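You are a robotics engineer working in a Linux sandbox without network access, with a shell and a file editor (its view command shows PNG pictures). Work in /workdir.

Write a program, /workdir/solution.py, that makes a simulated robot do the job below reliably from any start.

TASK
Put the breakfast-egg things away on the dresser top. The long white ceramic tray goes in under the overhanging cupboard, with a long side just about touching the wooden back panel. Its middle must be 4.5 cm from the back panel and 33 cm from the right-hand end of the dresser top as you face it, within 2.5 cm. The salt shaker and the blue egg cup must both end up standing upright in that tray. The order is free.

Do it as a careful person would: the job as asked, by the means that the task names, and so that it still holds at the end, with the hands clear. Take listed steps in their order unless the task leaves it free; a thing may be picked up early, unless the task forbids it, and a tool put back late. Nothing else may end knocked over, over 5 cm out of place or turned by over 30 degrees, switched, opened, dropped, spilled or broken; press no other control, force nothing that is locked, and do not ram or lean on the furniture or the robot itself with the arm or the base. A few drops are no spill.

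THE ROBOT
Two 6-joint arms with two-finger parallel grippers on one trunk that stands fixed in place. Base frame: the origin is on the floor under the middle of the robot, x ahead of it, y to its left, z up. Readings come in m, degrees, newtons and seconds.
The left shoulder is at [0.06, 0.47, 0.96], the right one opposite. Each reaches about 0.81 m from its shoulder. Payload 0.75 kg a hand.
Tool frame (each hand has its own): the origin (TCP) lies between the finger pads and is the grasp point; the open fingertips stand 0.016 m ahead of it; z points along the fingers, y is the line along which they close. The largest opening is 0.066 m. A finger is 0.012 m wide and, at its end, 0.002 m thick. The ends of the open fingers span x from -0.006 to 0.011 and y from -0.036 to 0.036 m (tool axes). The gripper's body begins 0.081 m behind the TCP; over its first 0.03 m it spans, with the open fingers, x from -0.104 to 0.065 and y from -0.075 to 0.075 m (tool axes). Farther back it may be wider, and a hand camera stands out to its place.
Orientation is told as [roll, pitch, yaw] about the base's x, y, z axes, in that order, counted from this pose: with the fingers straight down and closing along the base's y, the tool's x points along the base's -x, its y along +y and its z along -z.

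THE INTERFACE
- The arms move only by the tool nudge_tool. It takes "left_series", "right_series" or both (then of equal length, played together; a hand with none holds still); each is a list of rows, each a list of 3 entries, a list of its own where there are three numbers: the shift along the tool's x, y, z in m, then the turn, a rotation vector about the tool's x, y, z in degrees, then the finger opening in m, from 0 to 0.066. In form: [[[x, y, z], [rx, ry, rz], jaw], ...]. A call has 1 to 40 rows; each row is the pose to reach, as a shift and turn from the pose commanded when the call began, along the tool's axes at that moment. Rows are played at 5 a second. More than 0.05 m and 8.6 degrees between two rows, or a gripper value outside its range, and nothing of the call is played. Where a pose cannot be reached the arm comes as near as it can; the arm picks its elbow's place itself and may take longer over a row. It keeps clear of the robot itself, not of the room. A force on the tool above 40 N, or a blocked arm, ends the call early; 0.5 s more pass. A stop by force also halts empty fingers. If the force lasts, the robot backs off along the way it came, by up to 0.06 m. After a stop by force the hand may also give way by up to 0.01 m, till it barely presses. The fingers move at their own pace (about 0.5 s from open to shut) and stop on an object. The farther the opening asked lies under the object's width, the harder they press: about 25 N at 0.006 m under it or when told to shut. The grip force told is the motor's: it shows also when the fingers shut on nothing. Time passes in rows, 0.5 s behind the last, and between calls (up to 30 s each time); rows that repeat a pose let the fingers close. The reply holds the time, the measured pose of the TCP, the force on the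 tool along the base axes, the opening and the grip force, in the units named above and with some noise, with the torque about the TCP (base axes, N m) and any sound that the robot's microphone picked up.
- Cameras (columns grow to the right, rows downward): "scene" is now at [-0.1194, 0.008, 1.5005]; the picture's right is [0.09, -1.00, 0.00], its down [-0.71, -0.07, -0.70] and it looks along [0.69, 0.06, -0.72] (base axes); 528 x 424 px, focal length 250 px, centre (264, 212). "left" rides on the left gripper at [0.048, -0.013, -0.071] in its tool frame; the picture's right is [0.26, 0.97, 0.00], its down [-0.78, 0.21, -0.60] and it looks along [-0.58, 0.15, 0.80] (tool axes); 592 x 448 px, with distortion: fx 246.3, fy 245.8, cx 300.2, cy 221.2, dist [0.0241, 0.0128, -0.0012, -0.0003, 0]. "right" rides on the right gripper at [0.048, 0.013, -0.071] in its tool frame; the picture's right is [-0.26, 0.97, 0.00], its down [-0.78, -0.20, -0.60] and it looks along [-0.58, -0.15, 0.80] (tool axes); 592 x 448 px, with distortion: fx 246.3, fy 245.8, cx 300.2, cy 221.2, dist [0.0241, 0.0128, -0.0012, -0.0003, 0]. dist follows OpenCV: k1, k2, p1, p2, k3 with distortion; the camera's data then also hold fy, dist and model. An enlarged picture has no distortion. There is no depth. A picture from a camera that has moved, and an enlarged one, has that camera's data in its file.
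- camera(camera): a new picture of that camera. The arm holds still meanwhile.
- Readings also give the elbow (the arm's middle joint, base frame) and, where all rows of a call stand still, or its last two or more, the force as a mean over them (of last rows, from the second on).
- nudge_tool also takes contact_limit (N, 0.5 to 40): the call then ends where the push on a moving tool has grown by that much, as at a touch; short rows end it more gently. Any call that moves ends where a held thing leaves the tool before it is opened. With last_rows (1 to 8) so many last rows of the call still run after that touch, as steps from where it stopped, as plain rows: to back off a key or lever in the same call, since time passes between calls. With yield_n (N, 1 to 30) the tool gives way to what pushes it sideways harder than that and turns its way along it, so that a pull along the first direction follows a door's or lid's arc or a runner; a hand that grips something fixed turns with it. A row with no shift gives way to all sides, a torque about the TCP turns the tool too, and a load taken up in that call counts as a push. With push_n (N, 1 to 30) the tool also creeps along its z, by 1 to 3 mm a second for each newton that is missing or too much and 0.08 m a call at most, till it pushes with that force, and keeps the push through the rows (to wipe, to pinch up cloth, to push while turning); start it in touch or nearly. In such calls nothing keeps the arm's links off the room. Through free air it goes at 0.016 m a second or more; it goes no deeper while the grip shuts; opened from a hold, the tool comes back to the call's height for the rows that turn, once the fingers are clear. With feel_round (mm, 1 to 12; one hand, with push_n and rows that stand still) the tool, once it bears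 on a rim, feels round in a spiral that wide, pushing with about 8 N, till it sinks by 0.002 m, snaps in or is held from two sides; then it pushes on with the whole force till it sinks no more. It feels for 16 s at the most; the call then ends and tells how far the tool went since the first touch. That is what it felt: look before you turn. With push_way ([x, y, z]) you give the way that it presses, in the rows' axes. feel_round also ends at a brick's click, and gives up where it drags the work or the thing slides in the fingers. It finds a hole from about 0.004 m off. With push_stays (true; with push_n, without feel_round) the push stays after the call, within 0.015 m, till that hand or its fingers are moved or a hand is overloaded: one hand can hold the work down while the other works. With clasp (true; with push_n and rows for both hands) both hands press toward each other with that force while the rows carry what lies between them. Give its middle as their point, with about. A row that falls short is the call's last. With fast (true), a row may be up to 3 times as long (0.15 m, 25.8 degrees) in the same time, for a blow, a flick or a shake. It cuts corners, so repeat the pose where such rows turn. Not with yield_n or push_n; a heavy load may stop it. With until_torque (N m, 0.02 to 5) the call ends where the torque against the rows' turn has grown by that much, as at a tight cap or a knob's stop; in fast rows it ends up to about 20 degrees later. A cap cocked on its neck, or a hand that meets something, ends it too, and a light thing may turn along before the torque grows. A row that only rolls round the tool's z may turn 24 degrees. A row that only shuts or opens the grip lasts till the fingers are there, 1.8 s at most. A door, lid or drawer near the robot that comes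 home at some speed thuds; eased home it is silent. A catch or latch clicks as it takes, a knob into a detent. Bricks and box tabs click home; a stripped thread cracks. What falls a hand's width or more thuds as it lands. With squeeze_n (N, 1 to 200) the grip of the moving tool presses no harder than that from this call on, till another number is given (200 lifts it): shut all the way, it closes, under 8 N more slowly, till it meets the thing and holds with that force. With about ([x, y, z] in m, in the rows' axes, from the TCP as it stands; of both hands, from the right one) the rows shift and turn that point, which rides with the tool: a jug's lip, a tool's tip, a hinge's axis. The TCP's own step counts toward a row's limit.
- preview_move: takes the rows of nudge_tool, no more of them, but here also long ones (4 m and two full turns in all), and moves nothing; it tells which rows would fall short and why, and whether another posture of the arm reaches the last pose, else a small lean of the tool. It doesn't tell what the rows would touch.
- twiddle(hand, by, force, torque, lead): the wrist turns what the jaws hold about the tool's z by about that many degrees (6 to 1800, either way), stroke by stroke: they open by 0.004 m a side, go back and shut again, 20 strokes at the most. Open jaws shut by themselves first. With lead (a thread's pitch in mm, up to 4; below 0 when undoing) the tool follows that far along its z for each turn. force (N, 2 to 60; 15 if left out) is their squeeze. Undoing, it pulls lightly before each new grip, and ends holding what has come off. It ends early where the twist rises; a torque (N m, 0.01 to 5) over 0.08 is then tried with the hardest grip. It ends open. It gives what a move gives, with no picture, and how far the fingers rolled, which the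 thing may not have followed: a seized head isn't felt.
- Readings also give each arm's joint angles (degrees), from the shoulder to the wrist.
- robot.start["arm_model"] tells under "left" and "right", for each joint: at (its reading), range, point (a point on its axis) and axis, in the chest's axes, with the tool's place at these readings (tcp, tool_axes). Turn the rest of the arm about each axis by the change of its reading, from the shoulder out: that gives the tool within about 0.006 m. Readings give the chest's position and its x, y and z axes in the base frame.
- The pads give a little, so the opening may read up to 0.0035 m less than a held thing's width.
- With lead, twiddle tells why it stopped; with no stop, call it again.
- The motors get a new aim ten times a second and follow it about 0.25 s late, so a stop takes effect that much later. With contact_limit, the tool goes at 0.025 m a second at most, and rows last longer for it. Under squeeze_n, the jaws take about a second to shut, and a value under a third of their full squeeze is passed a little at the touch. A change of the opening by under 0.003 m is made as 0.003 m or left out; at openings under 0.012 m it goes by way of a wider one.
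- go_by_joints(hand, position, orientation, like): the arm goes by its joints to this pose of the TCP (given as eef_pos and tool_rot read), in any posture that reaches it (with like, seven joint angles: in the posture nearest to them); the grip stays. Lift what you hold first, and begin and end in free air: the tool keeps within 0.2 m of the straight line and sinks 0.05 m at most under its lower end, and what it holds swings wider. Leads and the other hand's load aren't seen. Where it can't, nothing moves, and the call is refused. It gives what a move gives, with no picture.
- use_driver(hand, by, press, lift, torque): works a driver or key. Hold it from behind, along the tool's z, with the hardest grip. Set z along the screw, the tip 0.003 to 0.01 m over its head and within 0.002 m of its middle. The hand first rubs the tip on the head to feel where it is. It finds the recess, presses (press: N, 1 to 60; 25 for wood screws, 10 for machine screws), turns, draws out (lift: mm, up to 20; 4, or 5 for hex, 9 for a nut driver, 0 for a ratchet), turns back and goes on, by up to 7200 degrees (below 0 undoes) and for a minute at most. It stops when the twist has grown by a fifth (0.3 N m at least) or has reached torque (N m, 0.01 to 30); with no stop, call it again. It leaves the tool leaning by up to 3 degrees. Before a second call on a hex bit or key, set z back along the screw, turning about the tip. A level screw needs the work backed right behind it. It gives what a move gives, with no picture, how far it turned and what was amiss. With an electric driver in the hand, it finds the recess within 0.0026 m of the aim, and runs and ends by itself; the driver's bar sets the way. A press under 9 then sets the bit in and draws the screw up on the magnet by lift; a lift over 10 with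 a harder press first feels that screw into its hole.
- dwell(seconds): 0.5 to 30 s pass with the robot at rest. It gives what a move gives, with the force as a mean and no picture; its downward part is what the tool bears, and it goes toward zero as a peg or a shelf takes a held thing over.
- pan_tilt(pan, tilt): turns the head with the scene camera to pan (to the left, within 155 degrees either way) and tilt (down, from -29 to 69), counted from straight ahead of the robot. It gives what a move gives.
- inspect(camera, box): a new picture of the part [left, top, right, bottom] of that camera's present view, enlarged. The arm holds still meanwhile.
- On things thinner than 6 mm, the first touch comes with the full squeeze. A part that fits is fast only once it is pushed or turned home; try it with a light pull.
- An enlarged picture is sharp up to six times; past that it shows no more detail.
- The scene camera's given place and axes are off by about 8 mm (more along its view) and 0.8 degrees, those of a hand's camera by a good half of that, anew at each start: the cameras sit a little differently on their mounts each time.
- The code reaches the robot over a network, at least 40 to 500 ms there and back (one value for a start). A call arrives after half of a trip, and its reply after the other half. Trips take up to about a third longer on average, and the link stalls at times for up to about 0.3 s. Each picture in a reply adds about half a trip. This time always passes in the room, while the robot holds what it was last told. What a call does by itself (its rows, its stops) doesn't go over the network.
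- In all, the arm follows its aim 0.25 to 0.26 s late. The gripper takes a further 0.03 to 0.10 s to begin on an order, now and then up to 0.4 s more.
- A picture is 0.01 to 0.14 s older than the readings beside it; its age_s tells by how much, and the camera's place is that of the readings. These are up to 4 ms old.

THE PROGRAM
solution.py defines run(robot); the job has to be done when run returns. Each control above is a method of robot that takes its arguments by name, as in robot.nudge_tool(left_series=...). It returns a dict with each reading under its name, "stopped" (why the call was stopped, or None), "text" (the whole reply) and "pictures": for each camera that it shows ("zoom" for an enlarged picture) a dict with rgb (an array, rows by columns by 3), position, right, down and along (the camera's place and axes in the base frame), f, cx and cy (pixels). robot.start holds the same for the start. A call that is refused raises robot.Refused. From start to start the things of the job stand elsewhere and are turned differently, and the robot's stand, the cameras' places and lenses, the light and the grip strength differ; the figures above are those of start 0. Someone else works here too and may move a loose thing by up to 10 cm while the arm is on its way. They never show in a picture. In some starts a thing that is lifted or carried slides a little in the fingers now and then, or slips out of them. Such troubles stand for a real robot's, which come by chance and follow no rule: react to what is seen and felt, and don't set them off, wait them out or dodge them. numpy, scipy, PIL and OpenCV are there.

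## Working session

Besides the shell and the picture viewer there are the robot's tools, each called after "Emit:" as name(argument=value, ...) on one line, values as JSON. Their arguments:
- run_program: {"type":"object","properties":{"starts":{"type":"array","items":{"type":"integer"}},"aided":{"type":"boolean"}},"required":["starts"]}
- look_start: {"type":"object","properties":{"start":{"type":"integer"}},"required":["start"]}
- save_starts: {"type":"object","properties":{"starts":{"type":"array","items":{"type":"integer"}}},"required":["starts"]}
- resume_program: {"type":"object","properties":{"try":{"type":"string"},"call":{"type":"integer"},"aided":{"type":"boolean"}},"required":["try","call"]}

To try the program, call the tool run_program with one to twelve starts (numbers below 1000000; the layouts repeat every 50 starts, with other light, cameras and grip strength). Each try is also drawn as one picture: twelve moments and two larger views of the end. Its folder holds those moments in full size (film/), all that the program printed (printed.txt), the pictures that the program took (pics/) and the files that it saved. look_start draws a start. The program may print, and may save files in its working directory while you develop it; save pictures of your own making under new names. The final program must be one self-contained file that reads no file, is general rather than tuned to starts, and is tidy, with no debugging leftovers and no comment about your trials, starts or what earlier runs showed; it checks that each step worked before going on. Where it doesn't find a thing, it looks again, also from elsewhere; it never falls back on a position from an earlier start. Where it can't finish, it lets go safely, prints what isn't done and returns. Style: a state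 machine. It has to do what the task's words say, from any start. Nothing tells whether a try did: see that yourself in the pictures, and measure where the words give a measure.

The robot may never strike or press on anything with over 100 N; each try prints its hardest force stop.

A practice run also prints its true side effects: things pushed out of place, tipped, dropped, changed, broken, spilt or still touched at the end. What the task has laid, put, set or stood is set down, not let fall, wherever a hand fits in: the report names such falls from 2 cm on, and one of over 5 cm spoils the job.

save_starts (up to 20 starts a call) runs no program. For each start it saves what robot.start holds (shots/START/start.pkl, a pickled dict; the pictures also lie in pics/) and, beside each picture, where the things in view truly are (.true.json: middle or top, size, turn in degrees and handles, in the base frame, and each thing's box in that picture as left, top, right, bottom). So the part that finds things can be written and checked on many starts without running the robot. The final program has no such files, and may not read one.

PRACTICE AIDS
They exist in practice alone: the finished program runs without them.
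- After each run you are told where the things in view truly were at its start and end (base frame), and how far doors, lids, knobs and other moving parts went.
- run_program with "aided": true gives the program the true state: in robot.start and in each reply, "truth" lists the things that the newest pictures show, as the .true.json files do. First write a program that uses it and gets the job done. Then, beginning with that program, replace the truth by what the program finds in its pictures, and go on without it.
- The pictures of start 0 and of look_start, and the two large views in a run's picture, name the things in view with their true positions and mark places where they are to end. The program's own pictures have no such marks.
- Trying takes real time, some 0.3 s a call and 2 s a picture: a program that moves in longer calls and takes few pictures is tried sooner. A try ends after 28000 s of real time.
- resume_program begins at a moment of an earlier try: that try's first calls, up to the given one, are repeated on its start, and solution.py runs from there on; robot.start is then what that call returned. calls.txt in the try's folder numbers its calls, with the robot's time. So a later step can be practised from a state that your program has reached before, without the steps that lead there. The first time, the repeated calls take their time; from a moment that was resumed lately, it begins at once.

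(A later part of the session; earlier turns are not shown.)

```bash
cd /workdir; cat dev/p6_job.py
```

```text
# ---------------------------------------------------------------------------------------------
# The job, as a state machine
# ---------------------------------------------------------------------------------------------

FREE_SPEED, CARRY_SPEED, SLOW_SPEED = 0.2, 0.08, 0.05
HEAD_AIMS = ((4, 38), (-10, 42), (16, 36))  # pan and tilt; each setback brings the next
MOST_SETBACKS, MOST_PLANS = 12, 24


class State(Enum):
    START = auto()
    SURVEY = auto()
    SEARCH = auto()
    CHOOSE = auto()
    APPROACH = auto()
    CONFIRM = auto()
    GRIP = auto()
    CARRY = auto()
    REROUTE = auto()
    SET_DOWN = auto()
    SLIDE = auto()
    RELEASE = auto()
    RECOVER = auto()
    GIVE_UP = auto()
    END = auto()


def stops_along(move, route, step):
    """The thing's poses along a route, at most a step apart, without the first."""
    tools, stops = [pose.then(move.grip) for pose in route], []
    for begin, end in zip(tools, tools[1:]):
        count = 1 + int(begin.distance(end)[0] / step)
        stops += [begin.toward(end, (k + 1) / count).then(move.grip.inverse()) for k in range(count)]
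    return stops


class Job:
    """Each state is the method of its name; it returns the next state or raises a Setback."""

    def __init__(self, robot):
        self.link = Link(robot)
        self.arms = [Arm(self.link, side) for side in SHOULDER]
        self.eyes = Eyes(self.link, self.arms)
        self.scene = self.move = None
        self.held = None  # the held item's pose in the tool's frame, as the hand's camera sees it
        self.trusted_offset = None  # that of the moving arm before it came near the thing
        self.slot_in_doubt = False
        self.setbacks = self.plans = self.slides_home = 0

    def run(self):
        state = State.START
        while state is not State.END:
            try:
                state = getattr(self, state.name.lower())()
            except Setback as setback:
                print(f"{state.name}: {setback}")
                self.setbacks += 1
                state = State.RECOVER if self.setbacks < MOST_SETBACKS + 3 else State.GIVE_UP

    def start(self):
        for arm in self.arms:
            arm.take_over()
            arm.move(arm.rest, speed=FREE_SPEED)
            self.eyes.calibrate(arm)
        self.eyes.turn_head(*HEAD_AIMS[self.setbacks % len(HEAD_AIMS)])
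        self.scene = self.eyes.find_dresser()
        return State.SURVEY

    def survey(self):
        self.look_for([TRAY, *ITEMS])
        return State.SEARCH if self.missing() else State.CHOOSE

    def search(self):
        """Look over the top with the hands' cameras for what the head did not find."""
        for arm, side in zip(self.arms, (1, -1)):
            for y, azimuth in ((0.33, 0), (0.2, -35)):
                if self.missing():
                    lookout = Pose(np.array([0.42, side * y, 1.1]), tool_axes(np.radians(side * azimuth), np.radians(70)))
                    arm.move(lookout, speed=FREE_SPEED)
                    view = self.eyes.hand_view(arm)
                    for thing in self.missing():
                        if pose := self.eyes.locate_by_hand(self.scene, thing, view):
                            self.scene.poses[thing] = pose
            arm.move(arm.rest, speed=FREE_SPEED)
        if self.missing():
            raise Setback(f"the {self.missing()[0].name} was not found")
        return State.CHOOSE

    def choose(self):
        if not self.undone(0.007 if self.slides_home < 3 else 0.015):
            print("The tray is in its place, with the salt shaker and the egg cup standing in it.")
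            return State.END
        self.plans += 1
        if self.plans > MOST_PLANS:
            return State.GIVE_UP
        self.move = plan_next(self.scene, self.arms)
        if not self.move:
            raise Setback("no safe move was found")
        return State.APPROACH

    def approach(self):
        move, arm = self.move, self.move.arm
        gate, over, tool = way_in(move.tools()[0])
        self.trusted_offset, arm.jaw = arm.offset, move.thing.take_opening
        arm.move(gate, over, speed=FREE_SPEED)
        if moved := self.eyes.moved_things(self.scene, self.loose_things()):
            raise Setback(f"the {moved[0].name} is no longer where it was")
        self.line_up(over, 0.012, 0.008)
        if np.linalg.norm(arm.offset - self.trusted_offset) > 0.025:
            return State.CONFIRM
        near = tool.shifted(-0.055 * tool.rot[:, 2])
        arm.move(near, speed=CARRY_SPEED, within=0.004)
        self.line_up(near, 0.005, 0.005)
        arm.move(tool, speed=SLOW_SPEED, within=0.003)
        self.line_up(tool, 0.003, 0.003)
        return State.GRIP

    def confirm(self):
        """The hand saw the thing well away from its place: let the head tell whether it was moved."""
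        self.withdraw(self.move.arm)
        if self.eyes.moved_things(self.scene, [self.move.thing]):
            self.move.arm.offset = self.trusted_offset
        self.move = None
        return State.SURVEY

    def grip(self):
        move, arm = self.move, self.move.arm
        arm.grip(move.thing.gaps[1])
        arm.grip(0.0)
        self.check_hold()
        if move.thing is TRAY:
            return State.SLIDE
        planned = move.grip.inverse()
        held = self.eyes.in_hand(arm, self.eyes.hand_view(arm), move.thing, planned)
        if planned.distance(held)[1] > np.radians(20):
            raise Setback(f"the {move.thing.name} does not sit well in the fingers")
        move.grip = move.grip.shifted(-move.grip.rot @ held.apply(move.grip.pos))
        self.held, self.slot_in_doubt = held, False
        return State.CARRY

    def carry(self):
        move, arm, item = self.move, self.move.arm, self.move.thing
        end = move.route[-1]
        for stop in stops_along(move, move.route[:-1], 0.08):
            arm.move(stop.then(move.grip), speed=CARRY_SPEED)
            self.check_hold()
            view = self.eyes.hand_view(arm)
            if self.has_slipped(view):
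                print(f"The {item.name} has slid in the fingers.")
                return State.REROUTE
            if moved := self.eyes.moved_things(self.scene, [other for other in self.loose_things() if other is not item]):
                print(f"The {moved[0].name} is no longer where it was.")
                return State.REROUTE
            if self.scene.over_tray(end.pos) and np.linalg.norm(end.pos - stop.pos) < 0.11:
                self.sight_slot(view, end)
        if self.slot_in_doubt and self.scene.over_tray(end.pos):
            print("The hand does not see the tray where it was.")
            return State.REROUTE
        arm.move(move.route[-2].then(move.grip), speed=SLOW_SPEED, within=0.003)
        return State.SET_DOWN

    def reroute(self):
        """Find the held item a new way: into the tray if all is well, else to a bare place."""
        move, item = self.move, self.move.thing
        self.plans += 1
        if self.plans > MOST_PLANS:
            raise Setback("too many changes of plan")
        self.look_for([thing for thing in (TRAY, *ITEMS) if thing is not item])
        here = move.arm.pose().pos
        choices = [free_places(self.scene, item, self.scene.poses[item].pos, 10)]
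        if not (self.slot_in_doubt or self.missing()):
            firm = np.linalg.norm(move.grip.pos - item.grip_point) < 0.016
            slots = [slot for slot in free_slots(self.scene, item) if firm or np.linalg.norm(slot.pos - here) < 0.12]
            choices = [slots, free_places(self.scene, item, here, 3), *choices]
        for places in choices:
            if rest := plan_rest_of_move(self.scene, move, places):
                self.move = rest
                return State.CARRY
        raise Setback(f"no place for the {item.name} was found")

    def set_down(self):
        self.lower_to(self.move.route[-1])
        return State.RELEASE

    def slide(self):
        """Slide the tray by its wall. Its free end trails, so at the panel that end is made to lead."""
        move, home = self.move, not self.scene.waiting()
        for stop in stops_along(move, move.route[:-1] if home else move.route, 0.1):
            self.slide_to(stop, touching=False)
        self.slides_home += home
        for _ in range(3 * home):
            lead = Pose(np.array([0.001, 0, 0]), rot_z(np.radians(1.0) * np.sign(move.grip.pos[1])))
            self.slide_to(self.scene.goal().then(lead), touching=True)
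            if self.scene.tray_miss() < 0.004:
                break
        return State.RELEASE

    def release(self):
        arm, thing = self.move.arm, self.move.thing
        arm.grip(thing.leave_opening)
        if arm.gap() < thing.gaps[1]:
            raise Setback("the fingers did not open")
        self.withdraw(arm)
        self.move = None
        return State.SURVEY

    def recover(self):
        """Put down what is held, let go and get clear."""
        if self.move:
            move, arm = self.move, self.move.arm
            if self.held and self.is_holding():
                pose = arm.pose().then(move.grip.inverse())
                height = self.scene.support(pose.pos) + move.thing.radius * np.sin(tilt_of(pose))
                self.lower_to(Pose(np.r_[pose.pos[:2], min(height, pose.pos[2])], pose.rot))
            arm.grip(max(arm.jaw, move.thing.leave_opening))
            self.move, self.held, arm.offset = None, None, self.trusted_offset
        for arm in self.arms:
            self.withdraw(arm)
        if self.setbacks >= MOST_SETBACKS:
            return State.GIVE_UP
        return State.SURVEY if self.scene else State.START

    def give_up(self):
        for line in self.undone(0.02) if self.scene else ["nothing has been put away"]:
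            print(f"Not done: {line}.")
        return State.END

    # What the states share

    def missing(self):
        return [thing for thing in (TRAY, *ITEMS) if thing not in self.scene.poses]

    def loose_things(self):
        return [thing for thing in self.scene.poses if thing not in self.scene.contents()]

    def undone(self, tolerance):
        if self.missing():
            return [f"the {thing.name} was not found" for thing in self.missing()]
        lines = [f"the {item.name} does not stand in the tray" for item in self.scene.waiting()]
        return lines + ["the tray is not in its place"] * bool(self.scene.tray_miss() > tolerance)

    def look_for(self, things):
        for thing in things:
            if pose := self.eyes.locate(self.scene, thing):
                self.scene = self.scene.with_moved(thing, pose)
            else:
                self.scene.poses.pop(thing, None)

    def line_up(self, tool, spread, tolerance):
        """Look at the thing with the hand, and correct the tool till it is at this pose."""
        move, arm = self.move, self.move.arm
        for _ in range(3):
            view = self.eyes.hand_view(arm)
            if move.thing is TRAY:
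                self.hide_contents(view)
            if not self.eyes.align(arm, view, move.thing, move.route[0], move.grip.pos, spread):
                raise Setback(f"the hand does not see the {move.thing.name} where it was")
            if arm.pose().distance(tool)[0] < tolerance:
                break
            arm.move(tool, speed=SLOW_SPEED, within=tolerance)

    def hide_contents(self, view):
        """Hide the items in the tray, which cover some of its outline."""
        for item in self.scene.contents():
            centres, radii = spheres_of(item)
            view.hide_spheres(self.scene.poses[item].apply(centres), radii + 0.004)

    def is_holding(self):
        least, most = self.move.thing.gaps
        return self.move.arm.jaw == 0 and least < self.move.arm.gap() < most

    def check_hold(self):
        if not self.is_holding():
            raise Setback(f"the {self.move.thing.name} is not in the fingers")

    def has_slipped(self, view):
        """Look at the held item, and take note where it has moved in the fingers."""
        move = self.move
        held = self.eyes.in_hand(move.arm, view, move.thing, self.held)
        shift = np.linalg.norm(held.apply(move.thing.grip_point) - self.held.apply(move.thing.grip_point))
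        if shift < 0.004 and self.held.distance(held)[1] < np.radians(7):
            return False
        move.grip, self.held = move.grip.then(self.held).then(held.inverse()), held
        return True

    def sight_slot(self, view, slot):
        arm, tray = self.move.arm, self.scene.poses[TRAY]
        centres, radii = spheres_of(self.move.thing)
        view.hide_spheres(arm.pose().then(self.held).apply(centres), radii + 0.003)
        self.hide_contents(view)
        if judge(view, TRAY.shape, tray).shown > 0.22:
            self.slot_in_doubt = not self.eyes.align(arm, view, TRAY, tray, tray.local(slot.pos), 0.008)

    def lower_to(self, pose):
        move, self.held = self.move, None
        self.scene = self.scene.with_moved(move.thing, pose)
        move.arm.move(pose.then(move.grip).shifted(-0.003 * UP), speed=0.04, touching=True)

    def slide_to(self, stop, touching):
        """Slide the tray, then see how it really sits in the fingers."""
        move, arm = self.move, self.move.arm
        arm.move(stop.then(move.grip), speed=SLOW_SPEED, touching=touching)
        believed = levelled(arm.pose().then(move.grip.inverse()), TOP)
        self.scene = self.scene.with_moved(TRAY, believed)
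        self.check_hold()
        sighting = self.eyes.close_look(TRAY, believed, 0.008)
        if not is_seen(sighting, TRAY.likely, 0.25):
            raise Setback("the tray is not where the hand should have brought it")
        seen = levelled(sighting.pose, TOP)
        self.scene = self.scene.with_moved(TRAY, seen)
        move.grip = seen.inverse().then(believed).then(move.grip)

    @staticmethod
    def withdraw(arm):
        if arm.pose().distance(arm.rest)[0] > 0.03:
            gate, over, _ = way_in(arm.pose())
            arm.move(over, speed=CARRY_SPEED)
            arm.jaw = OPEN
            arm.move(gate, arm.rest, speed=FREE_SPEED)


def run(robot):
    Job(robot).run()
```

```bash
cd /workdir; cat dev/p2_vision.py dev/p3_shapes.py
```

```text
# ---------------------------------------------------------------------------------------------
# Pictures: a thing is found by laying the edges of its shape over the edges in a picture
# ---------------------------------------------------------------------------------------------

@dataclass
class Edge:
    """A line on a thing. Seen along it, the layer is higher on the left.

    An edge of the layer "lines" only has to run along a line in the picture, however faint.
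    """

    line: np.ndarray
    layer: str = "pale"
    weight: float = 1.0

    def length(self):
        return np.linalg.norm(np.diff(self.line, axis=0), axis=1).sum()


def resampled(line, step):
    """Evenly spaced points of a line, and its direction at each."""
    run = np.r_[0, np.cumsum(np.linalg.norm(np.diff(line, axis=0), axis=1))]
    marks = np.linspace(0, run[-1], max(2, int(run[-1] / step) + 1))
    points = np.column_stack([np.interp(marks, run, values) for values in line.T])
    return (points[1:] + points[:-1]) / 2, np.diff(points, axis=0)


def line_field(grey):
    """On each crest of the gradient, its direction as a doubled angle, so that its sign drops out."""
    smooth = cv2.GaussianBlur(grey, (0, 0), 0.8)
    dx, dy = cv2.Sobel(smooth, -1, 1, 0), cv2.Sobel(smooth, -1, 0, 1)
    crests = cv2.Canny((8 * dx).astype(np.int16), (8 * dy).astype(np.int16), 40, 40, L2gradient=True) > 0
    return np.dstack([dx**2 - dy**2, 2 * dx * dy]) * (crests / (dx**2 + dy**2 + 600))[..., None]


class View:
    """A picture with its camera. Hidden pixels count neither for nor against a thing."""

    def __init__(self, picture):
        self.pose = Pose(np.array(picture["position"], float),
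                         np.column_stack([picture[axis] for axis in ("right", "down", "along")]))
        self.focal = np.array([picture["f"], picture.get("fy", picture["f"])])
        self.centre = np.array([picture["cx"], picture["cy"]]) - 0.5
        rgb = picture["rgb"].astype(np.float32)
        self.hidden = np.zeros(rgb.shape[:2], np.uint8)
        if picture.get("dist") is not None:
            matrix = np.vstack([np.column_stack([np.diag(self.focal), self.centre]), UP])
            maps = cv2.initUndistortRectifyMap(matrix, np.array(picture["dist"], float), None, matrix,
                                               rgb.shape[1::-1], cv2.CV_32FC1)
            rgb = cv2.remap(rgb, *maps, cv2.INTER_CUBIC, borderMode=cv2.BORDER_REPLICATE).clip(0, 255)
            self.hidden = cv2.remap(self.hidden, *maps, cv2.INTER_NEAREST, borderValue=1)
        red, green, _ = np.log(rgb + 15).transpose(2, 0, 1)
        self.layers = {"pale": green, "dark": -red, "red": red - green,
                       "blue": (rgb[..., 2] - rgb[..., 0]) / 60, "lines": line_field(rgb[..., 2])}
        self.blurred = {}

    def pixels(self, points):
        return self._through_lens(self.pose.local(points))

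    def _through_lens(self, points):
        return points[..., :2] / np.maximum(points[..., 2:], 1e-3) * self.focal + self.centre

    def hide(self, points, margin=0):
        """Hide the convex body with these corners, and a margin of pixels round it."""
        hull = cv2.convexHull(np.clip(self.pixels(points), -2e4, 2e4).astype(np.int32))
        cv2.fillConvexPoly(self.hidden, hull, 1)
        cv2.polylines(self.hidden, [hull], True, 1, 2 * margin + 1)
        self.blurred.clear()

    def hide_spheres(self, centres, radii):
        for centre, radius in zip(centres, radii):
            if self.pose.local(centre)[2] > radius:
                cv2.circle(self.hidden, self.pixels(centre).astype(int).tolist(),
                           int(radius / self.pose.local(centre)[2] * self.focal[0]), 1, -1)
        self.blurred.clear()

    def values(self, layer, blur, pixels):
        if (layer, blur) not in self.blurred:
            shown = 1 - self.hidden.astype(np.float32)
            total = cv2.GaussianBlur((self.layers[layer].T * shown.T).T, (0, 0), blur)
            weight = np.where(self.hidden, np.nan, cv2.GaussianBlur(shown, (0, 0), blur))
            self.blurred[layer, blur] = np.ascontiguousarray((total.T / weight.T).T)
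        return cv2.remap(self.blurred[layer, blur], pixels.astype(np.float32), None, cv2.INTER_LINEAR,
                         borderValue=(np.nan, np.nan))

    def match(self, layer, reach, left, right):
        """How well, from -1 to 1, the picture shows an edge between these pixels."""
        if layer == "lines":
            along, across = np.moveaxis(self.values(layer, 0.6 * reach, (left + right) / 2), -1, 0)
            x, y = np.moveaxis(unit(left - right), -1, 0)
            return np.tanh(1.5 * reach * (along * (x**2 - y**2) + across * 2 * x * y))
        contrast = self.values(layer, 0.5 * reach, left) - self.values(layer, 0.5 * reach, right)
        return contrast / (np.abs(contrast) + 0.3)

    def scorer(self, shape, pose, reach, count=120):
        """A function that tells, for a stack of poses near this one, how well each bit of edge shows.

        The picture is compared reach pixels to either side of the edge.
        """
        eye = pose.local(self.pose.pos)
        edges = shape(eye)
        step = sum(edge.weight * edge.length() for edge in edges) / count
        sides = {}
        for edge in edges:
            points, along = resampled(edge.line, step / edge.weight)
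            rays = points - eye
            left = unit(np.cross(along, rays)) * np.linalg.norm(rays, axis=1)[:, None] * reach / self.focal[0]
            sides.setdefault(edge.layer, []).append([points + left, points - left])
        sides = {layer: np.vstack(np.hstack(pairs)) for layer, pairs in sides.items()}

        def score(poses):
            turns = (self.pose.rot.T @ poses.rot).transpose(0, 2, 1)
            matches = []
            for layer, points in sides.items():
                pixels = self._through_lens(points @ turns + self.pose.local(poses.pos)[:, None])
                matches.append(self.match(layer, reach, *np.split(pixels, 2, axis=1)))
            return np.hstack(matches)

        return score

    def pixel_size(self, place):
        return np.linalg.norm(place - self.pose.pos) / self.focal[0]


@dataclass
class Sighting:
    pose: Pose
    quality: float  # how well the visible edges match, up to 1
    shown: float  # the share of the edges that is in view
    merit: float  # both in one figure, to rank sightings by


def mean_score(scores):
    return np.where(np.isnan(scores), 0.15, scores).mean(axis=1)


def fit(view, shape, guess, shift, turn, pivot=np.zeros(3), axes=np.eye(3)):
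    """The best pose near a guess, given how far it may shift and turn (degrees) along the axes.

    A cloud of trial poses is drawn together round its best members, on ever sharper pictures.
    """
    random = np.random.default_rng(0)
    shifts, turns = axes * shift, axes * np.radians(turn)

    def poses_of(trials):
        rots = rot_of(trials[..., 3:] @ turns.T) @ guess.rot
        return Pose(guess.apply(pivot) + trials[..., :3] @ shifts.T - rots @ pivot, rots)

    first_reach = np.clip(0.4 * np.max(shift) / view.pixel_size(guess.pos), 2, 8)
    mean, covariance, count = np.zeros(6), np.eye(6), 1500
    for reach in np.geomspace(first_reach, 1.5, 4).round(1):
        score = view.scorer(shape, poses_of(mean), reach)
        for _ in range(4):
            trials = mean + random.standard_normal((count, 6)) @ np.linalg.cholesky(covariance).T
            merit = mean_score(score(poses_of(trials))) - 0.004 * (trials**2).sum(axis=1)
            elite = trials[np.argsort(-merit)[:25]]
            mean, count = elite.mean(axis=0), 250
            covariance = 1.2 * np.cov(elite.T) + 0.1 * covariance + 1e-6 * np.eye(6)
    return judge(view, shape, poses_of(mean))


def judge(view, shape, pose):
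    scores = view.scorer(shape, pose, 2.0)(Pose(pose.pos[None], pose.rot[None]))
    seen = scores[~np.isnan(scores)]
    return Sighting(pose, seen.mean() if len(seen) else 0.0, len(seen) / scores.size, mean_score(scores)[0])


def scan(view, shape, places, rots, step):
    """The best few of these places and turns for a shape, well apart from each other."""
    tiles = np.unique(np.floor((places - places.min(axis=0)) / (25 * step)), axis=0, return_inverse=True)[1].ravel()
    merits = np.empty((len(places), len(rots)))
    for tile, (index, rot) in itertools.product(range(tiles.max() + 1), enumerate(rots)):
        here = places[tiles == tile]
        reach = max(2, round(0.6 * step / view.pixel_size(here.mean(axis=0))))
        score = view.scorer(shape, Pose(here.mean(axis=0), rot), reach, 60)
        merits[tiles == tile, index] = mean_score(score(Pose(here, rot[None])))
    merit, poses = merits.max(axis=1), []
    while len(poses) < 3 and merit.max() > 0:
        best = merit.argmax()
        poses.append(Pose(places[best], rots[merits[best].argmax()]))
        merit[np.linalg.norm(places - places[best], axis=1) < 0.025] = 0
    return poses


# ---------------------------------------------------------------------------------------------
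# Shapes: each gives the edges that show from an eye, in the thing's own frame
# ---------------------------------------------------------------------------------------------

TOP = 0.89
TRAY_HALF = np.array([0.0425, 0.1])
TRAY_HEIGHT, TRAY_FLOOR, TRAY_WALL = 0.025, 0.005, 0.0045
SALT_PROFILE = np.array([[0.0179, 0.0048], [0.0171, 0.0342], [0.0165, 0.0537]])
CAP_PROFILE = np.array([[0.0163, 0.069], [0.0163, 0.08]])
CUP_PROFILE = np.array([[0.02, 0.0], [0.0082, 0.0122], [0.0203, 0.034], [0.0229, 0.052]])
CUP_MOUTH = (0.0203, 0.0517)
FINGER_EDGE = np.array([[0.0134, 0.0157, -0.013], [0.0082, 0.0004, 0.016], [-0.0017, 0.0, 0.016],
                        [-0.0185, 0.0047, -0.03]])
FINGER_CORNERS = np.array([*FINGER_EDGE, [0.026, 0.028, -0.036], [0.03, 0.0, -0.05], [-0.03, 0.006, -0.06],
                           [0.03, 0.04, -0.06]])


def lathe_outline(profile, eye):
    """The outline of a round body whose profile lists radius and height."""
    radius, height = profile.T
    away = np.hypot(eye[0], eye[1])
    corners = np.arctan2(np.r_[height, height] - eye[2], away + np.r_[radius, -radius])
    angle = corners.min() + np.ptp(corners) * (1 - np.cos(np.linspace(0, np.pi, 50))) / 2
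    length = np.hypot(away, eye[2] - height.mean()) + np.linspace(-0.045, 0.045, 400)
    x, z = away - np.outer(np.cos(angle), length), eye[2] + np.outer(np.sin(angle), length)
    square = np.interp(z, height, radius, 0, 0) ** 2 - x**2
    widest = np.arange(len(angle)), np.argmax(square / length**2, axis=1)
    half = np.column_stack([x[widest], np.sqrt(np.abs(square[widest])), z[widest]])[square[widest] > 0]
    return np.vstack([half[::-1] * [1, -1, 1], half]) @ rot_z(np.arctan2(eye[1], eye[0])).T


def round_line(eye, radius, height, angle):
    """Points of a round body, at angles counted from the side that faces the eye."""
    angle = angle + np.arctan2(eye[1], eye[0])
    return np.column_stack(np.broadcast_arrays(radius * np.cos(angle), radius * np.sin(angle), height))


def cup_shape(eye):
    """Its outline looks the same when it lies with its foot to the eye; the mouth tells them apart."""
    outline = lathe_outline(CUP_PROFILE, eye)
    end = CUP_MOUTH if eye[2] > CUP_MOUTH[1] / 2 else CUP_PROFILE[0]
    return [Edge(outline, "blue"), Edge(outline, "lines", 0.5),
            Edge(round_line(eye, *end, np.linspace(-1.2, 1.2, 11)), "lines", 3)]


def shaker_shape(eye):
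    """The sides of the salt and the cap, the rings round them, and the dark line round the salt."""
    grazing = np.arccos(min(1.0, 0.018 / np.hypot(eye[0], eye[1])))
    sides = [round_line(eye, *profile.T, side * grazing) for profile in (SALT_PROFILE, CAP_PROFILE) for side in (1, -1)]
    rings = [round_line(eye, *ring, np.linspace(-1.3, 1.3, 11)) for ring in (*SALT_PROFILE, *CAP_PROFILE)]
    dark_line = [Edge(rings[1] + 0.0006 * UP), Edge(rings[1][::-1] - 0.0006 * UP)]
    return [Edge(line, "lines") for line in sides + rings] + dark_line


def tray_ring(inset, height, corner=0.008):
    angle = np.concatenate([np.linspace(0, np.pi / 2, 5) + quarter * np.pi / 2 for quarter in range(4)])
    outward = np.column_stack([np.cos(angle), np.sin(angle)])
    signs = np.repeat([[1, 1], [-1, 1], [-1, -1], [1, -1]], 5, axis=0)
    ring = signs * (TRAY_HALF - corner) + outward * (corner - inset)
    return np.column_stack([ring, np.full(len(ring), height)]), outward


def tray_shape(eye):
    rim, outward = tray_ring(0.0, TRAY_HEIGHT - 0.0015)
    foot = tray_ring(0.0005, 0.0025)[0]
    facing = ((eye - rim)[:, :2] * outward).sum(axis=1) > 0
    outline = np.where(facing[:, None], foot, rim)
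    return [Edge(np.vstack([outline, outline[:1]]))]


def both_fingers(points, gap):
    left = points + [0, gap / 2, 0]
    return left, left * [1, -1, 1]


def fingers_shape(gap):
    left, right = both_fingers(FINGER_EDGE, gap)
    return lambda eye: [Edge(left, "dark"), Edge(right[::-1], "dark")]


def dresser_shape(eye):
    """The origin is the back right corner of the top; x points into the back panel."""
    lines = [[[-0.16, 0.005, 0], [-0.38, 0.005, 0]],  # the right-hand end of the top
             [[-0.178, 0.0245, 0.3], [-0.178, 0.0245, 0.03]],  # both front edges of the side panel
             [[-0.178, 0.0415, 0.3], [-0.178, 0.0415, 0.03]],
             [[0, 0.45, 0], [0, 0.05, 0]],  # the foot of the back panel
             [[-0.4355, 0.02, 0], [-0.4355, 0.45, 0]],  # both sides of the gleam on the front edge
             [[-0.4415, 0.45, 0], [-0.4415, 0.02, 0]]]
    return [Edge(np.array(line)) for line in lines]
```

```bash
cd /workdir; cat dev/lib.py dev/simplan.py res.py; cat dev/bench.py
```

```text
import os
for _f in ('p0_head','p1_arm','p2_vision','p3_shapes','p4_plan','p5_eyes','p6_job'):
    exec(compile(open('/workdir/dev/%s.py'%_f).read(),_f,'exec'))
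import sys; sys.path[:0]=['/workdir/dev','/workdir']
from data import logs
from mont import mont
NAMES={'salt':'salt shaker','cup':'egg cup','tray':'boiled potato dish'}
def true_pose(e,n):
    t=e['truth'][NAMES[n]]; c=np.array(t['centre']); return Pose(c-UP*t['size'][2]/2, rot_z(np.radians(t['yaw'])) if n=='tray' else np.eye(3))
def tool_pose(e,side=None):
    side=side or e['cam']; r=e['r']
    return Pose(np.array(r[side+'_eef_pos'],float),Rotation.from_euler('xyz',r[side+'_tool_rot'],degrees=True).as_matrix()@FINGERS_DOWN)
def undist(pic):
    rgb=np.ascontiguousarray(pic['rgb'])
    if pic.get('dist') is None: return rgb.copy()
    K=np.array([[pic['f'],0,pic['cx']-.5],[0,pic['fy'],pic['cy']-.5],[0,0,1]]); return cv2.undistort(rgb,K,np.array(pic['dist'],float))
def draw(im,view,shape,pose,col=(0,255,0),s=1):
    for ed in shape(pose.local(view.pose.pos)):
        p,_=resampled(ed.line,0.002); 
        for u,v in view.pixels(pose.apply(p)):
            if abs(u)<5000 and abs(v)<5000: cv2.circle(im,(int(round((u+.5)*s-.5)),int(round((v+.5)*s-.5))),0 if s==1 else 1,col,-1)
    return im
def crop(pic,view,shape,pose,half,size=300,mid=None):
    im=undist(pic); c=view.pixels(pose.apply(np.array(mid if mid is not None else [0,0,0.03])))
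    w=half/view.pixel_size(pose.pos); s=size/2/w
    M=np.array([[s,0,size/2-s*c[0]],[0,s,size/2-s*c[1]]]); out=cv2.warpAffine(im,M,(size,size),flags=cv2.INTER_CUBIC)
    out=(255*(out/255.)**0.75).astype(np.uint8)
    for ed in shape(pose.local(view.pose.pos)):
        p,_=resampled(ed.line,half/18)
        for u,v in view.pixels(pose.apply(p))*s+M[:,2]:
            if abs(u)<5000 and abs(v)<5000: cv2.circle(out,(int(round(u)),int(round(v))),1,(0,255,0),-1)
    return out

I3=Pose(np.zeros(3),np.eye(3))
def mounts(L):
    M={}
    for h in('left','right'):
        es=[e for e in L if e['tag']=='finger' and e['cam']==h]
        if not es: continue
        e=es[0]; v=View(e['pic']); v.pose=tool_pose(e).inverse().then(v.pose)
        s=fit(v,fingers_shape(e['r'][h+'_finger_gap']),I3,0.007,0.05); M[h]=s.pose.inverse().then(v.pose); M[h+'s']=s
    return M
def hand_view(e,M,margin=4):
    v=View(e['pic'])
    if e['cam']!='scene':
        T=tool_pose(e); v.pose=T.then(M[e['cam']])
        for f in both_fingers(FINGER_CORNERS,e['r'][e['cam']+'_finger_gap']): v.hide(T.apply(f),margin)
    return v

SHAPES={'salt':shaker_shape,'cup':cup_shape,'tray':tray_shape}
def true_camera(L):
    from scipy.optimize import least_squares
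    obs=[]
    for t in SHAPES:
        e=[e for e in L if e['tag']=='z'+t][0]; v=View(e['pic']); p=true_pose(e,t)
        s=fit(v,SHAPES[t],p,[0.012,0.012,0.003 if t=='tray' else 0.0002],[0.3,0.3,1])
        for q in ([[a*.0425,b*.1,.012] for a in(-1,1) for b in(-1,1)] if t=='tray' else [[0,0,.026]]*2):
            obs.append((p.apply(np.array(q)),unit(v.pose.local(s.pose.apply(np.array(q))))))
    P,R=map(np.array,zip(*obs)); c0=v.pose
    cam=lambda d:Pose(c0.pos+d[:3]*0.008,rot_of(d[3:]*0.012)@c0.rot)
    r=least_squares(lambda d:np.r_[((unit(cam(d).local(P))-R)/0.0007).ravel(),d],np.zeros(6))
    return cam(r.x),r

def grid(xs,ys,step,z):
    g=np.mgrid[xs[0]:xs[1]:step,ys[0]:ys[1]:step].reshape(2,-1).T; return np.column_stack([g,np.full(len(g),z)])

SH={'cup_shape':cup_shape,'shaker_shape':shaker_shape,'tray_shape':tray_shape}
def view_of(e,hide=False):
    v=View(e['pic'])
    if e['fits']: v.pose=Pose(*e['fits'][0]['cam'])
    if hide and 'hidden' in e: v.hidden=np.unpackbits(e['hidden'])[:v.hidden.size].reshape(v.hidden.shape)
    return v
def shot(e,k=None,half=0.06,size=320):
    f=e['fits'][k] if k is not None else max(e['fits'],key=lambda f:f['q']); v=view_of(e)
    return crop(e['pic'],v,globals()[f['shape']],Pose(*f['pose']),half,size)
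exec(open('/workdir/dev/lib.py').read())
import json,time,pickle
class FA:
    def __init__(s,side): s.side=side; s.offset=np.zeros(3); s.rest=Pose(np.array([0.26, SHOULDER[side][1] + 0.05, 1.08]), tool_axes(0.0, np.radians(80)))
arms=[FA('left'),FA('right')]
def layout(i):
    T={}
    for c in('scene','left','right'):
        d=json.load(open(f'/workdir/shots/{i}/pics/000_{c}.true.json')); d=d if isinstance(d,list) else d.get('things',d)
        for t in d: T[t['name']]=t
    for k,L in LG.items():
        if k.endswith('start%d'%i): T={**L[1]['truth'],**T}
    if any(n not in T for n in NAMES.values()): return None
    e={'truth':T}; o=np.array([0.765,T['dresser top']['top'][1]-0.6225,TOP]); cad=T.get('tea caddy',{'centre':[.6,o[1]+.62,0]})['centre']
    return Scene(Pose(o,np.eye(3)),np.array([cad[0]-.058,cad[1]-.045])-o[:2],{TRAY:true_pose(e,'tray'),SHAKER:true_pose(e,'salt'),CUP:true_pose(e,'cup')})
LG=logs('00[78]*')
def describe(m):
    t=m.tools(); z=t[0].rot[:,2]; z2=t[-1].rot[:,2]
    return '%s/%s p%.0f az%.0f>%.0f n%d to(%.2f,%.2f) b%.0f c%.1f'%(m.thing.name[:4],m.arm.side[0],np.degrees(np.arcsin(-z[2])),np.degrees(np.arctan2(z[1],z[0])),np.degrees(np.arctan2(z2[1],z2[0])),len(t),*m.route[-1].pos[:2],np.degrees(joints_of(m.arm.side,sampled(t))[2].min()),m.cost)
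def simulate(sc):
    out=[]; t0=time.time()
    for k in range(7):
        if not sc.waiting() and sc.tray_miss()<0.005: return True,out,time.time()-t0
        m=plan_next(sc,arms)
        if m is None: break
        out.append(describe(m)); sc=sc.with_moved(m.thing,m.route[-1])
    return False,out,time.time()-t0
if __name__=='__main__':
    for i in range(20):
        sc=layout(i)
        if sc is None: print(i,'incomplete'); continue
        ok,out,t=simulate(sc); print(i,ok,'%.0fs'%t,' | '.join(out))
import sys,glob,re
for d in sorted(glob.glob('/workdir/runs/%s*'%sys.argv[1]),key=lambda s:int(s.split('start')[-1])):
    T=open(d+'/dev.txt').read().split('\n'); out=[]
    for l in T:
        m=re.search(r'PLAN (\S+).*?/(\w) p(\d+)',l)
        if m: out.append('%s/%s%s'%(m.group(1)[:3],m.group(2),m.group(3)))
        for w in('CONFIRM','REROUTE','SEARCH','SETBACK','GIVE_UP'):
            if w in l: out.append(w)
    q=lambda pat:min([float(x) for x in re.findall(pat+r' q(\S+)','\n'.join(T))],default=0)
    F=max(sum(float(x)**2 for x in m.split(','))**.5 for m in re.findall(r'F \[(.*)\]','\n'.join(T)))
    print(d.split('/')[-1],' '.join(out),'| minq al t%.2f s%.2f c%.2f held%.2f cal%.2f F%.0f'%(q('align tray'),q('align shaker'),q('align cup'),q('in_hand'),q('calibrate <l'),F))
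exec(open('/workdir/dev/lib.py').read())
import re,time
def dresser_of(k):
    m=re.search(r'dresser \[(\S+) (\S+) (\S+)\] (\S+)',open('/workdir/runs/%s/dev.txt'%k).read()); v=[float(x) for x in m.groups()]
    return Pose(np.array(v[:3])/1000,rot_z(np.radians(v[3])))
def tscene(k,e):
    D=dresser_of(k); o=np.array([0.765,e['truth']['dresser top']['top'][1]-0.6225,TOP]); P={}
    for t,n in((TRAY,'tray'),(SHAKER,'salt'),(CUP,'cup')):
        p=true_pose(e,n); P[t]=D.then(Pose(p.pos-o,p.rot))
    return Scene(D,np.zeros(2),P)
def head_view_of(L,e):
    v=View(e['pic']); ref=[x for x in L if x['cam']=='scene' and x['fits'] and x['tag']=='survey'][0]
    fix=View(ref['pic']).pose.inverse().then(Pose(*ref['fits'][0]['cam'])); v.pose=v.pose.then(fix); return v
def standing(sc,t): return abs(sc.poses[t].pos[2]-0.8925)<0.0035
def head_cases(LG):
    for k,L in LG.items():
        seen=set()
        for i,e in enumerate(L):
            if e['cam']=='scene' and e['tag']=='survey' and e['pic']['f']>1100 and e['fits']:
                sc=tscene(k,e); t={'shaker_shape':SHAKER,'cup_shape':CUP}.get(e['fits'][0]['shape'])
                if t and standing(sc,t) and np.linalg.norm(e['fits'][0]['guess'][0]-sc.poses[t].pos)<0.03:
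                    key=(t.name,*(sc.poses[t].pos*50).round())
                    if key not in seen: seen.add(key); yield k,i,L,e,sc,t
def benchA(LG,false=False):
    rng=np.random.default_rng(1); R={}
    for k,i,L,e,sc,t in head_cases(LG):
        v=view_of(e); p=sc.poses[t]; where='wood' if p.pos[2]<0.8925 else 'tray' if p.pos[0]<0.68 else 'back'
        ss=[resting_fit(v,t,p.shifted(np.r_[rng.normal(0,0.006,2),0]),0.007) for _ in range(3)]
        err=max(np.linalg.norm(s.pose.apply(t.grip_point)-p.apply(t.grip_point)) for s in ss); q=min(s.quality for s in ss); fq=fl=0
        if false:
            fq=max([s.quality for s in scan_top(v,sc,t,0) if np.linalg.norm(s.pose.pos-p.pos)>0.015 and s.shown>.8],default=0)
            fl=max([s.quality for tl in(90,65,35) for s in scan_top(v,sc,t,tl) if tilt_of(s.pose)>0.5 and s.shown>.8],default=0)
        R.setdefault((t.name,where),[]).append((err*1000,q,fq,fl,q-max(fq,fl),k,i))
    for key,r in sorted(R.items()):
        a=np.array([x[:5] for x in r]); w=r[a[:,0].argmax()]
        print(key,len(r),'err med %.1f max %.1f q min %.2f med %.2f'%(np.median(a[:,0]),a[:,0].max(),a[:,1].min(),np.median(a[:,1])),'false stand %.2f lying %.2f margin %.2f'%(a[:,2].max(),a[:,3].max(),a[:,4].min()) if false else '',w[5:])
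class FakeArm:
    def __init__(s,tool): s.tool=tool; s.offset=np.zeros(3)
    def pose(s): return s.tool
def hand_case(e):
    v=view_of(e,True); T=tool_pose(e)
    v.hidden[:]=View(e['pic']).hidden
    return v,T
def world_tool(L,e,cache={}):
    ref=[x for x in L if x['cam']==e['cam'] and x['tag']=='start'][0]; f=ref['fits'][0]
    mount=Pose(*f['pose']).inverse().then(Pose(*f['cam'])); v=View(e['pic']); v.pose=Pose(*e['fits'][0]['cam']); T=v.pose.then(mount.inverse())
    for fg in both_fingers(FINGER_CORNERS,e['r'][e['cam']+'_finger_gap']): v.hide(T.apply(fg),4)
    return v,T
def benchB(LG):
    rng=np.random.default_rng(1); R={}
    for k,L in LG.items():
        for i,e in enumerate(L):
            if e['cam']!='scene' and e['tag']=='approach' and e['fits']:
                f=e['fits'][-1]; t={'shaker_shape':SHAKER,'cup_shape':CUP}.get(f['shape'])
                if not t: continue
                v,T=world_tool(L,e); p=Pose(f['pose'][0],f['guess'][1]); far=np.linalg.norm(T.pos-p.apply(t.grip_point))>0.07; w=0.012 if far else 0.005
                ss=[fit(v,t.shape,p.shifted(rng.normal(0,w*.8,3)),w,2.5,pivot=t.grip_point) for _ in range(3)]
                pts=np.array([s.pose.apply(t.grip_point) for s in ss])
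                R.setdefault((t.name,bool(far)),[]).append((1000*np.linalg.norm(np.ptp(pts,axis=0)),min(s.quality for s in ss),max(s.quality for s in ss),k,i))
    for key,r in sorted(R.items()):
        a=np.array([x[:3] for x in r]); print(key,len(r),'spread med %.1f n>4mm %d q min %.2f bestq min %.2f med %.2f'%(np.median(a[:,0]),(a[:,0]>4).sum(),a[:,1].min(),a[:,2].min(),np.median(a[:,1])),[(x[3][4:],x[4],round(x[0])) for x in sorted(r,reverse=True)[:4]])
def benchC(LG):
    for k,L in LG.items():
        held=None; out=[]
        for i,e in enumerate(L):
            if e['cam']!='scene' and e['tag'] in('grip','carry') and e['fits'] and e['fits'][0]['shape']!='tray_shape':
                f=e['fits'][0]; t={'shaker_shape':SHAKER,'cup_shape':CUP}[f['shape']]; v,T=world_tool(L,e)
                if e['tag']=='grip': held=T.inverse().then(Pose(*f['guess'])); out.append('|'+t.name[:3])
                Q=[]; global fit; f0=fit
                def f1(*a,**kw): s=f0(*a,**kw); Q.append(s.quality); return s
                fit=f1; h=Eyes.in_hand(FakeArm(T),v,t,held); fit=f0
                if h is None: out.append('None'); continue
                d,a=held.distance(h); d=np.linalg.norm(held.apply(t.grip_point)-h.apply(t.grip_point)); out.append('%.0f/%.0f:%.0f'%(1000*d,np.degrees(a),100*max(Q))+('#%d'%i if d>.004 or a>.09 else ''))
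                if e['tag']=='grip' or d>0.004 or a>np.radians(5): held=h
        print(k[4:],' '.join(out))
def benchD(LG,things=ITEMS):
    R={}
    for k,L in LG.items():
        seen=set()
        for i,e in enumerate(L):
            if e['cam']=='scene' and e['tag']=='survey' and e['pic']['f']<900 and e['box'] is not None:
                sc=tscene(k,e); v=head_view_of(L,e)
                for t in things:
                    p=sc.poses[t]; key=(t.name,*(p.pos*50).round())
                    if key in seen or not standing(sc,t): continue
                    seen.add(key); where='wood' if p.pos[2]<0.8925 else 'tray' if p.pos[0]<0.68 else 'back'
                    ss=sorted(scan_top(v,sc,t,0),key=lambda s:-s.merit); ok=[np.linalg.norm(s.pose.pos-p.pos)<0.009 for s in ss]
                    R.setdefault((t.name,where),[]).append((ok.index(True) if any(ok) else 9,max([s.quality for s,o in zip(ss,ok) if o],default=0),max([s.quality for s,o in zip(ss,ok) if not o],default=0),resting_fit(v,t,p,0.003).quality,max(resting_fit(v,t,p.shifted(np.array(d)),0.003).quality for d in([.05,0,0],[0,-.05,0],[-.03,.03,0]))))
    for key,r in sorted(R.items()):
        a=np.array(r); print(key,'ranks',a[:,0].astype(int).tolist(),'true q %.2f..%.2f false max %.2f | glance true min %.2f off max %.2f'%(a[:,3].min(),a[:,1].max(),a[:,2].max(),a[:,3].min(),a[:,4].max()))
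```

```bash
cd /workdir; python res.py 011; cat runs/011_start19/dev.txt | cut -c1-170 | head -60
```

```text
011_start4 egg/r58 CONFIRM egg/r58 REROUTE egg/r58 egg/r58 sal/r50 REROUTE sal/r50 SETBACK sal/r50 SETBACK SETBACK SETBACK SETBACK SETBACK SETBACK SETBACK SETBACK SETBACK SETBACK SETBACK GIVE_UP | minq al t0.67 s0.39 c0.43 held0.25 cal0.49 F22
011_start6 sal/l58 egg/l42 tra/l50 | minq al t0.75 s0.41 c0.63 held0.43 cal0.56 F37
011_start7 sal/l58 egg/r34 tra/l50 SETBACK SETBACK SETBACK SETBACK SETBACK SETBACK SETBACK SETBACK SETBACK SETBACK SETBACK SETBACK GIVE_UP | minq al t0.72 s0.42 c0.48 held0.43 cal0.46 F34
011_start8 egg/l42 CONFIRM egg/l42 sal/l50 tra/l50 SETBACK tra/l50 SETBACK tra/l50 SETBACK tra/l50 SETBACK tra/l50 SETBACK tra/l50 | minq al t0.39 s0.46 c0.48 held0.37 cal0.57 F32
011_start9 sal/l50 egg/r50 tra/l50 | minq al t0.66 s0.40 c0.51 held0.45 cal0.59 F36
011_start15 tra/l50 CONFIRM tra/l50 sal/l42 egg/r42 SETBACK SETBACK SETBACK SETBACK SETBACK SETBACK SETBACK SETBACK SETBACK SETBACK SETBACK SETBACK GIVE_UP | minq al t0.45 s0.42 c0.46 held0.41 cal0.58 F28
011_start18 egg/l34 sal/l58 SETBACK SETBACK SETBACK SETBACK SETBACK SETBACK SETBACK SETBACK SETBACK SETBACK SETBACK SETBACK GIVE_UP | minq al t0.79 s0.42 c0.53 held0.40 cal0.51 F25
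011_start19 sal/l42 REROUTE sal/l42 sal/l42 egg/r34 CONFIRM egg/r34 SETBACK egg/r34 SETBACK egg/r34 SETBACK egg/r34 SETBACK egg/r34 SETBACK egg/r34 SETBACK egg/r34 SETBACK egg/r34 SETBACK egg/r34 SETBACK egg/r34 SETBACK egg/r34 SETBACK egg/r34 SETBACK GIVE_UP | minq al t0.81 s0.41 c0.28 held0.44 cal0.61 F29
   0.0 START
   4.8   move l [260.0 520.0 1080.0] err [1.8 0.4 3.2] off [0.0 0.0 0.0] bend106 F [-7.2, -3.6, -6.4]
   4.8   #0 calibrate <l q0.62 s1.00 at [0.9 -1.5 -12.4] d [0.9 -1.5 -12.4] tilt0 yaw0.0
   9.5   move r [260.0 -420.0 1080.0] err [0.4 0.5 0.6] off [0.0 0.0 0.0] bend107 F [8.5, 4.3, 7.8]
   9.5   #1 calibrate <l q0.61 s1.00 at [2.0 -1.6 -4.0] d [2.0 -1.6 -4.0] tilt0 yaw0.0
  11.2   dresser [757.0 -208.6 890.0] 0.20 q0.69 caddies [-135.0 610.0]
  11.2 SURVEY
  11.2   #5 locate tray q0.84 s1.00 at [568.4 94.9 890.1] d [-0.3 -0.5 0.1] tilt0 yaw0.3
  11.2   #7 locate shaker q0.50 s1.00 at [500.1 -52.9 889.7] d [0.4 -0.3 -0.1] tilt0 yaw0.0
  11.2   #9 locate cup q0.65 s1.00 at [553.2 -136.6 890.2] d [-0.6 -0.0 0.2] tilt3 yaw0.0
  11.2   = tray [-187.6 304.1 12.5] tilt0 yaw0.1 err [-1.6 0.6 0.5] trueyaw 0.0
  11.2   = salt shaker [-256.7 156.7 44.0] tilt0 yaw-0.2 err [-1.7 0.2 0.0] trueyaw -36.0
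  11.2   = egg cup [-202.2 72.7 26.0] tilt0 yaw-0.2 err [-2.2 0.2 0.0] trueyaw 32.0
  11.2 CHOOSE
  11.2   PLAN salt shaker/l p42 az-50>-49 n4 [568.2 120.9 895.0] c1.2 cpu2
  11.2 APPROACH
  22.8   move l [446.2 11.0 1015.0] err [-0.2 -0.7 -2.7] off [0.0 0.0 0.0] bend72 F [-11.2, 11.9, -2.5]
  22.8   #10 moved_things tray q0.84 s0.17 at [570.8 97.0 890.0] d [2.4 2.1 -0.0] tilt0 yaw2.3
  22.8   #10 moved_things shaker q0.41 s0.97 at [499.4 -52.6 890.0] d [-0.4 0.1 -0.0] tilt0 yaw0.0
  22.8   #10 moved_things cup q0.70 s1.00 at [553.7 -136.8 890.1] d [-0.8 -0.3 0.1] tilt2 yaw-0.0
  22.8   #11 align shaker q0.43 s1.00 at [509.4 -69.3 881.0] d [9.6 -16.5 -9.0] tilt3 yaw-51.8
  25.5   move l [446.2 11.0 1015.0] err [-1.0 0.6 -1.9] off [7.4 -18.5 -9.1] bend68 F [-11.4, 15.0, -4.4]
  25.5   #12 align shaker q0.42 s1.00 at [502.3 -51.4 890.5] d [2.6 1.4 0.5] tilt3 yaw-49.2
  25.5   #12 align shaker q0.42 s1.00 at [502.6 -51.5 890.2] d [2.8 1.2 0.2] tilt4 yaw-49.8
  28.4   move l [473.5 -21.5 976.8] err [-0.0 -0.6 -1.7] off [7.9 -19.3 -8.8] bend57 F [-14.1, 16.3, -1.2]
  28.4   #13 align shaker q0.44 s1.00 at [499.5 -52.1 891.4] d [-0.3 0.7 1.4] tilt4 yaw-53.0
  31.6   move l [499.8 -52.8 940.0] err [-0.9 0.9 -1.4] off [5.2 -20.6 -7.5] bend43 F [-15.7, 20.2, -1.5]
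  31.6   #14 align shaker q0.46 s1.00 at [501.2 -52.3 890.4] d [1.4 0.5 0.4] tilt4 yaw-48.4
  33.3   move l [499.8 -52.8 940.0] err [0.5 0.5 -1.0] off [3.9 -22.5 -7.2] bend42 F [-16.6, 20.2, -1.0]
  33.3   #15 align shaker q0.44 s1.00 at [502.7 -50.3 890.3] d [2.9 2.5 0.3] tilt4 yaw-48.8
  33.3 GRIP
  36.8   #16 in_hand q0.44 gap36.9 tcp in item [1.5 0.4 49.9] swing 0.3
  36.8 CARRY
  39.6   move l [501.0 -53.7 975.9] err [-0.6 -0.5 -2.9] off [4.4 -22.1 -7.0] bend37 F [-0.2, -0.2, -9.7]
  39.6   #17 in_hand q0.48 gap36.9 same
  39.6   #18 moved_things tray q0.83 s0.17 at [567.9 95.5 890.0] d [-0.5 0.6 0.0] tilt0 yaw0.2
  39.6   #18 moved_things cup q0.08 s1.00 at [552.6 -139.2 889.9] d [-1.9 -2.6 -0.1] tilt0 yaw-0.0
  39.6 REROUTE
  39.6   #19 locate tray q0.82 s0.18 at [568.2 94.5 890.0] d [-0.1 -0.4 0.0] tilt0 yaw0.1
  39.6   #21 locate tray q0.27 s1.00 at [748.0 508.3 890.0] d [-1.1 -2.3 -0.0] tilt0 yaw-58.5
  39.6   #22 locate tray q0.21 s0.78 at [656.5 451.3 889.9] d [2.3 -0.7 -0.0] tilt0 yaw-56.8
  39.6   #23 locate tray q0.19 s1.00 at [322.4 173.7 890.0] d [0.6 -2.4 0.0] tilt0 yaw-79.4
  39.6   #24 locate cup q0.06 s1.00 at [554.0 -140.8 890.0] d [-0.6 -4.3 0.0] tilt1 yaw-0.0
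  39.6   #26 locate cup q0.69 s0.69 at [590.6 -92.4 890.1] d [-0.6 -0.0 0.0] tilt2 yaw0.0
  39.6   PLAN salt shaker/l p42 az-50>-51 n4 [481.4 -44.5 890.0] c0.8 cpu1
  39.6 CARRY
  46.0   move l [500.3 -54.0 975.9] err [-0.4 1.2 -3.6] off [4.4 -22.1 -7.0] bend38 F [14.3, -17.4, -3.7]
  46.0   #27 in_hand q0.48 gap36.9 same
  46.0   #28 moved_things cup q0.67 s0.71 at [591.3 -91.9 890.1] d [-0.2 0.5 0.1] tilt1 yaw-0.0
  48.9   move l [482.6 -45.5 975.9] err [-0.1 -0.3 -0.6] off [4.4 -22.1 -7.0] bend46 F [18.5, -22.9, -0.1]
  48.9   #29 in_hand q0.47 gap36.9 same
  48.9   #30 moved_things cup q0.70 s0.78 at [590.6 -92.1 890.1] d [-0.9 0.3 0.1] tilt1 yaw0.0
  51.4   move l [482.6 -45.5 975.9] err [0.2 0.6 -0.8] off [4.4 -22.1 -7.0] bend46 F [13.7, -19.5, -1.0]
  51.4 SET_DOWN
  54.0   move l [482.6 -45.5 936.9] err [1.9 -0.4 3.3] off [4.4 -22.1 -7.0] bend50 F [3.9, -5.2, 7.9]
  54.0 RELEASE
  58.8   move l [428.1 22.2 1015.0] err [-0.7 -0.4 4.7] off [4.4 -22.1 -7.0] bend74 F [12.5, -14.8, -0.8]
  64.2   move l [260.0 520.0 1080.0] err [1.3 -0.9 1.7] off [4.4 -22.1 -7.0] bend108 F [-1.4, -2.5, -6.0]
  64.2 SURVEY
  64.2   #32 locate tray q0.84 s1.00 at [568.4 94.9 890.1] d [-0.3 -0.5 0.1] tilt0 yaw0.3
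```

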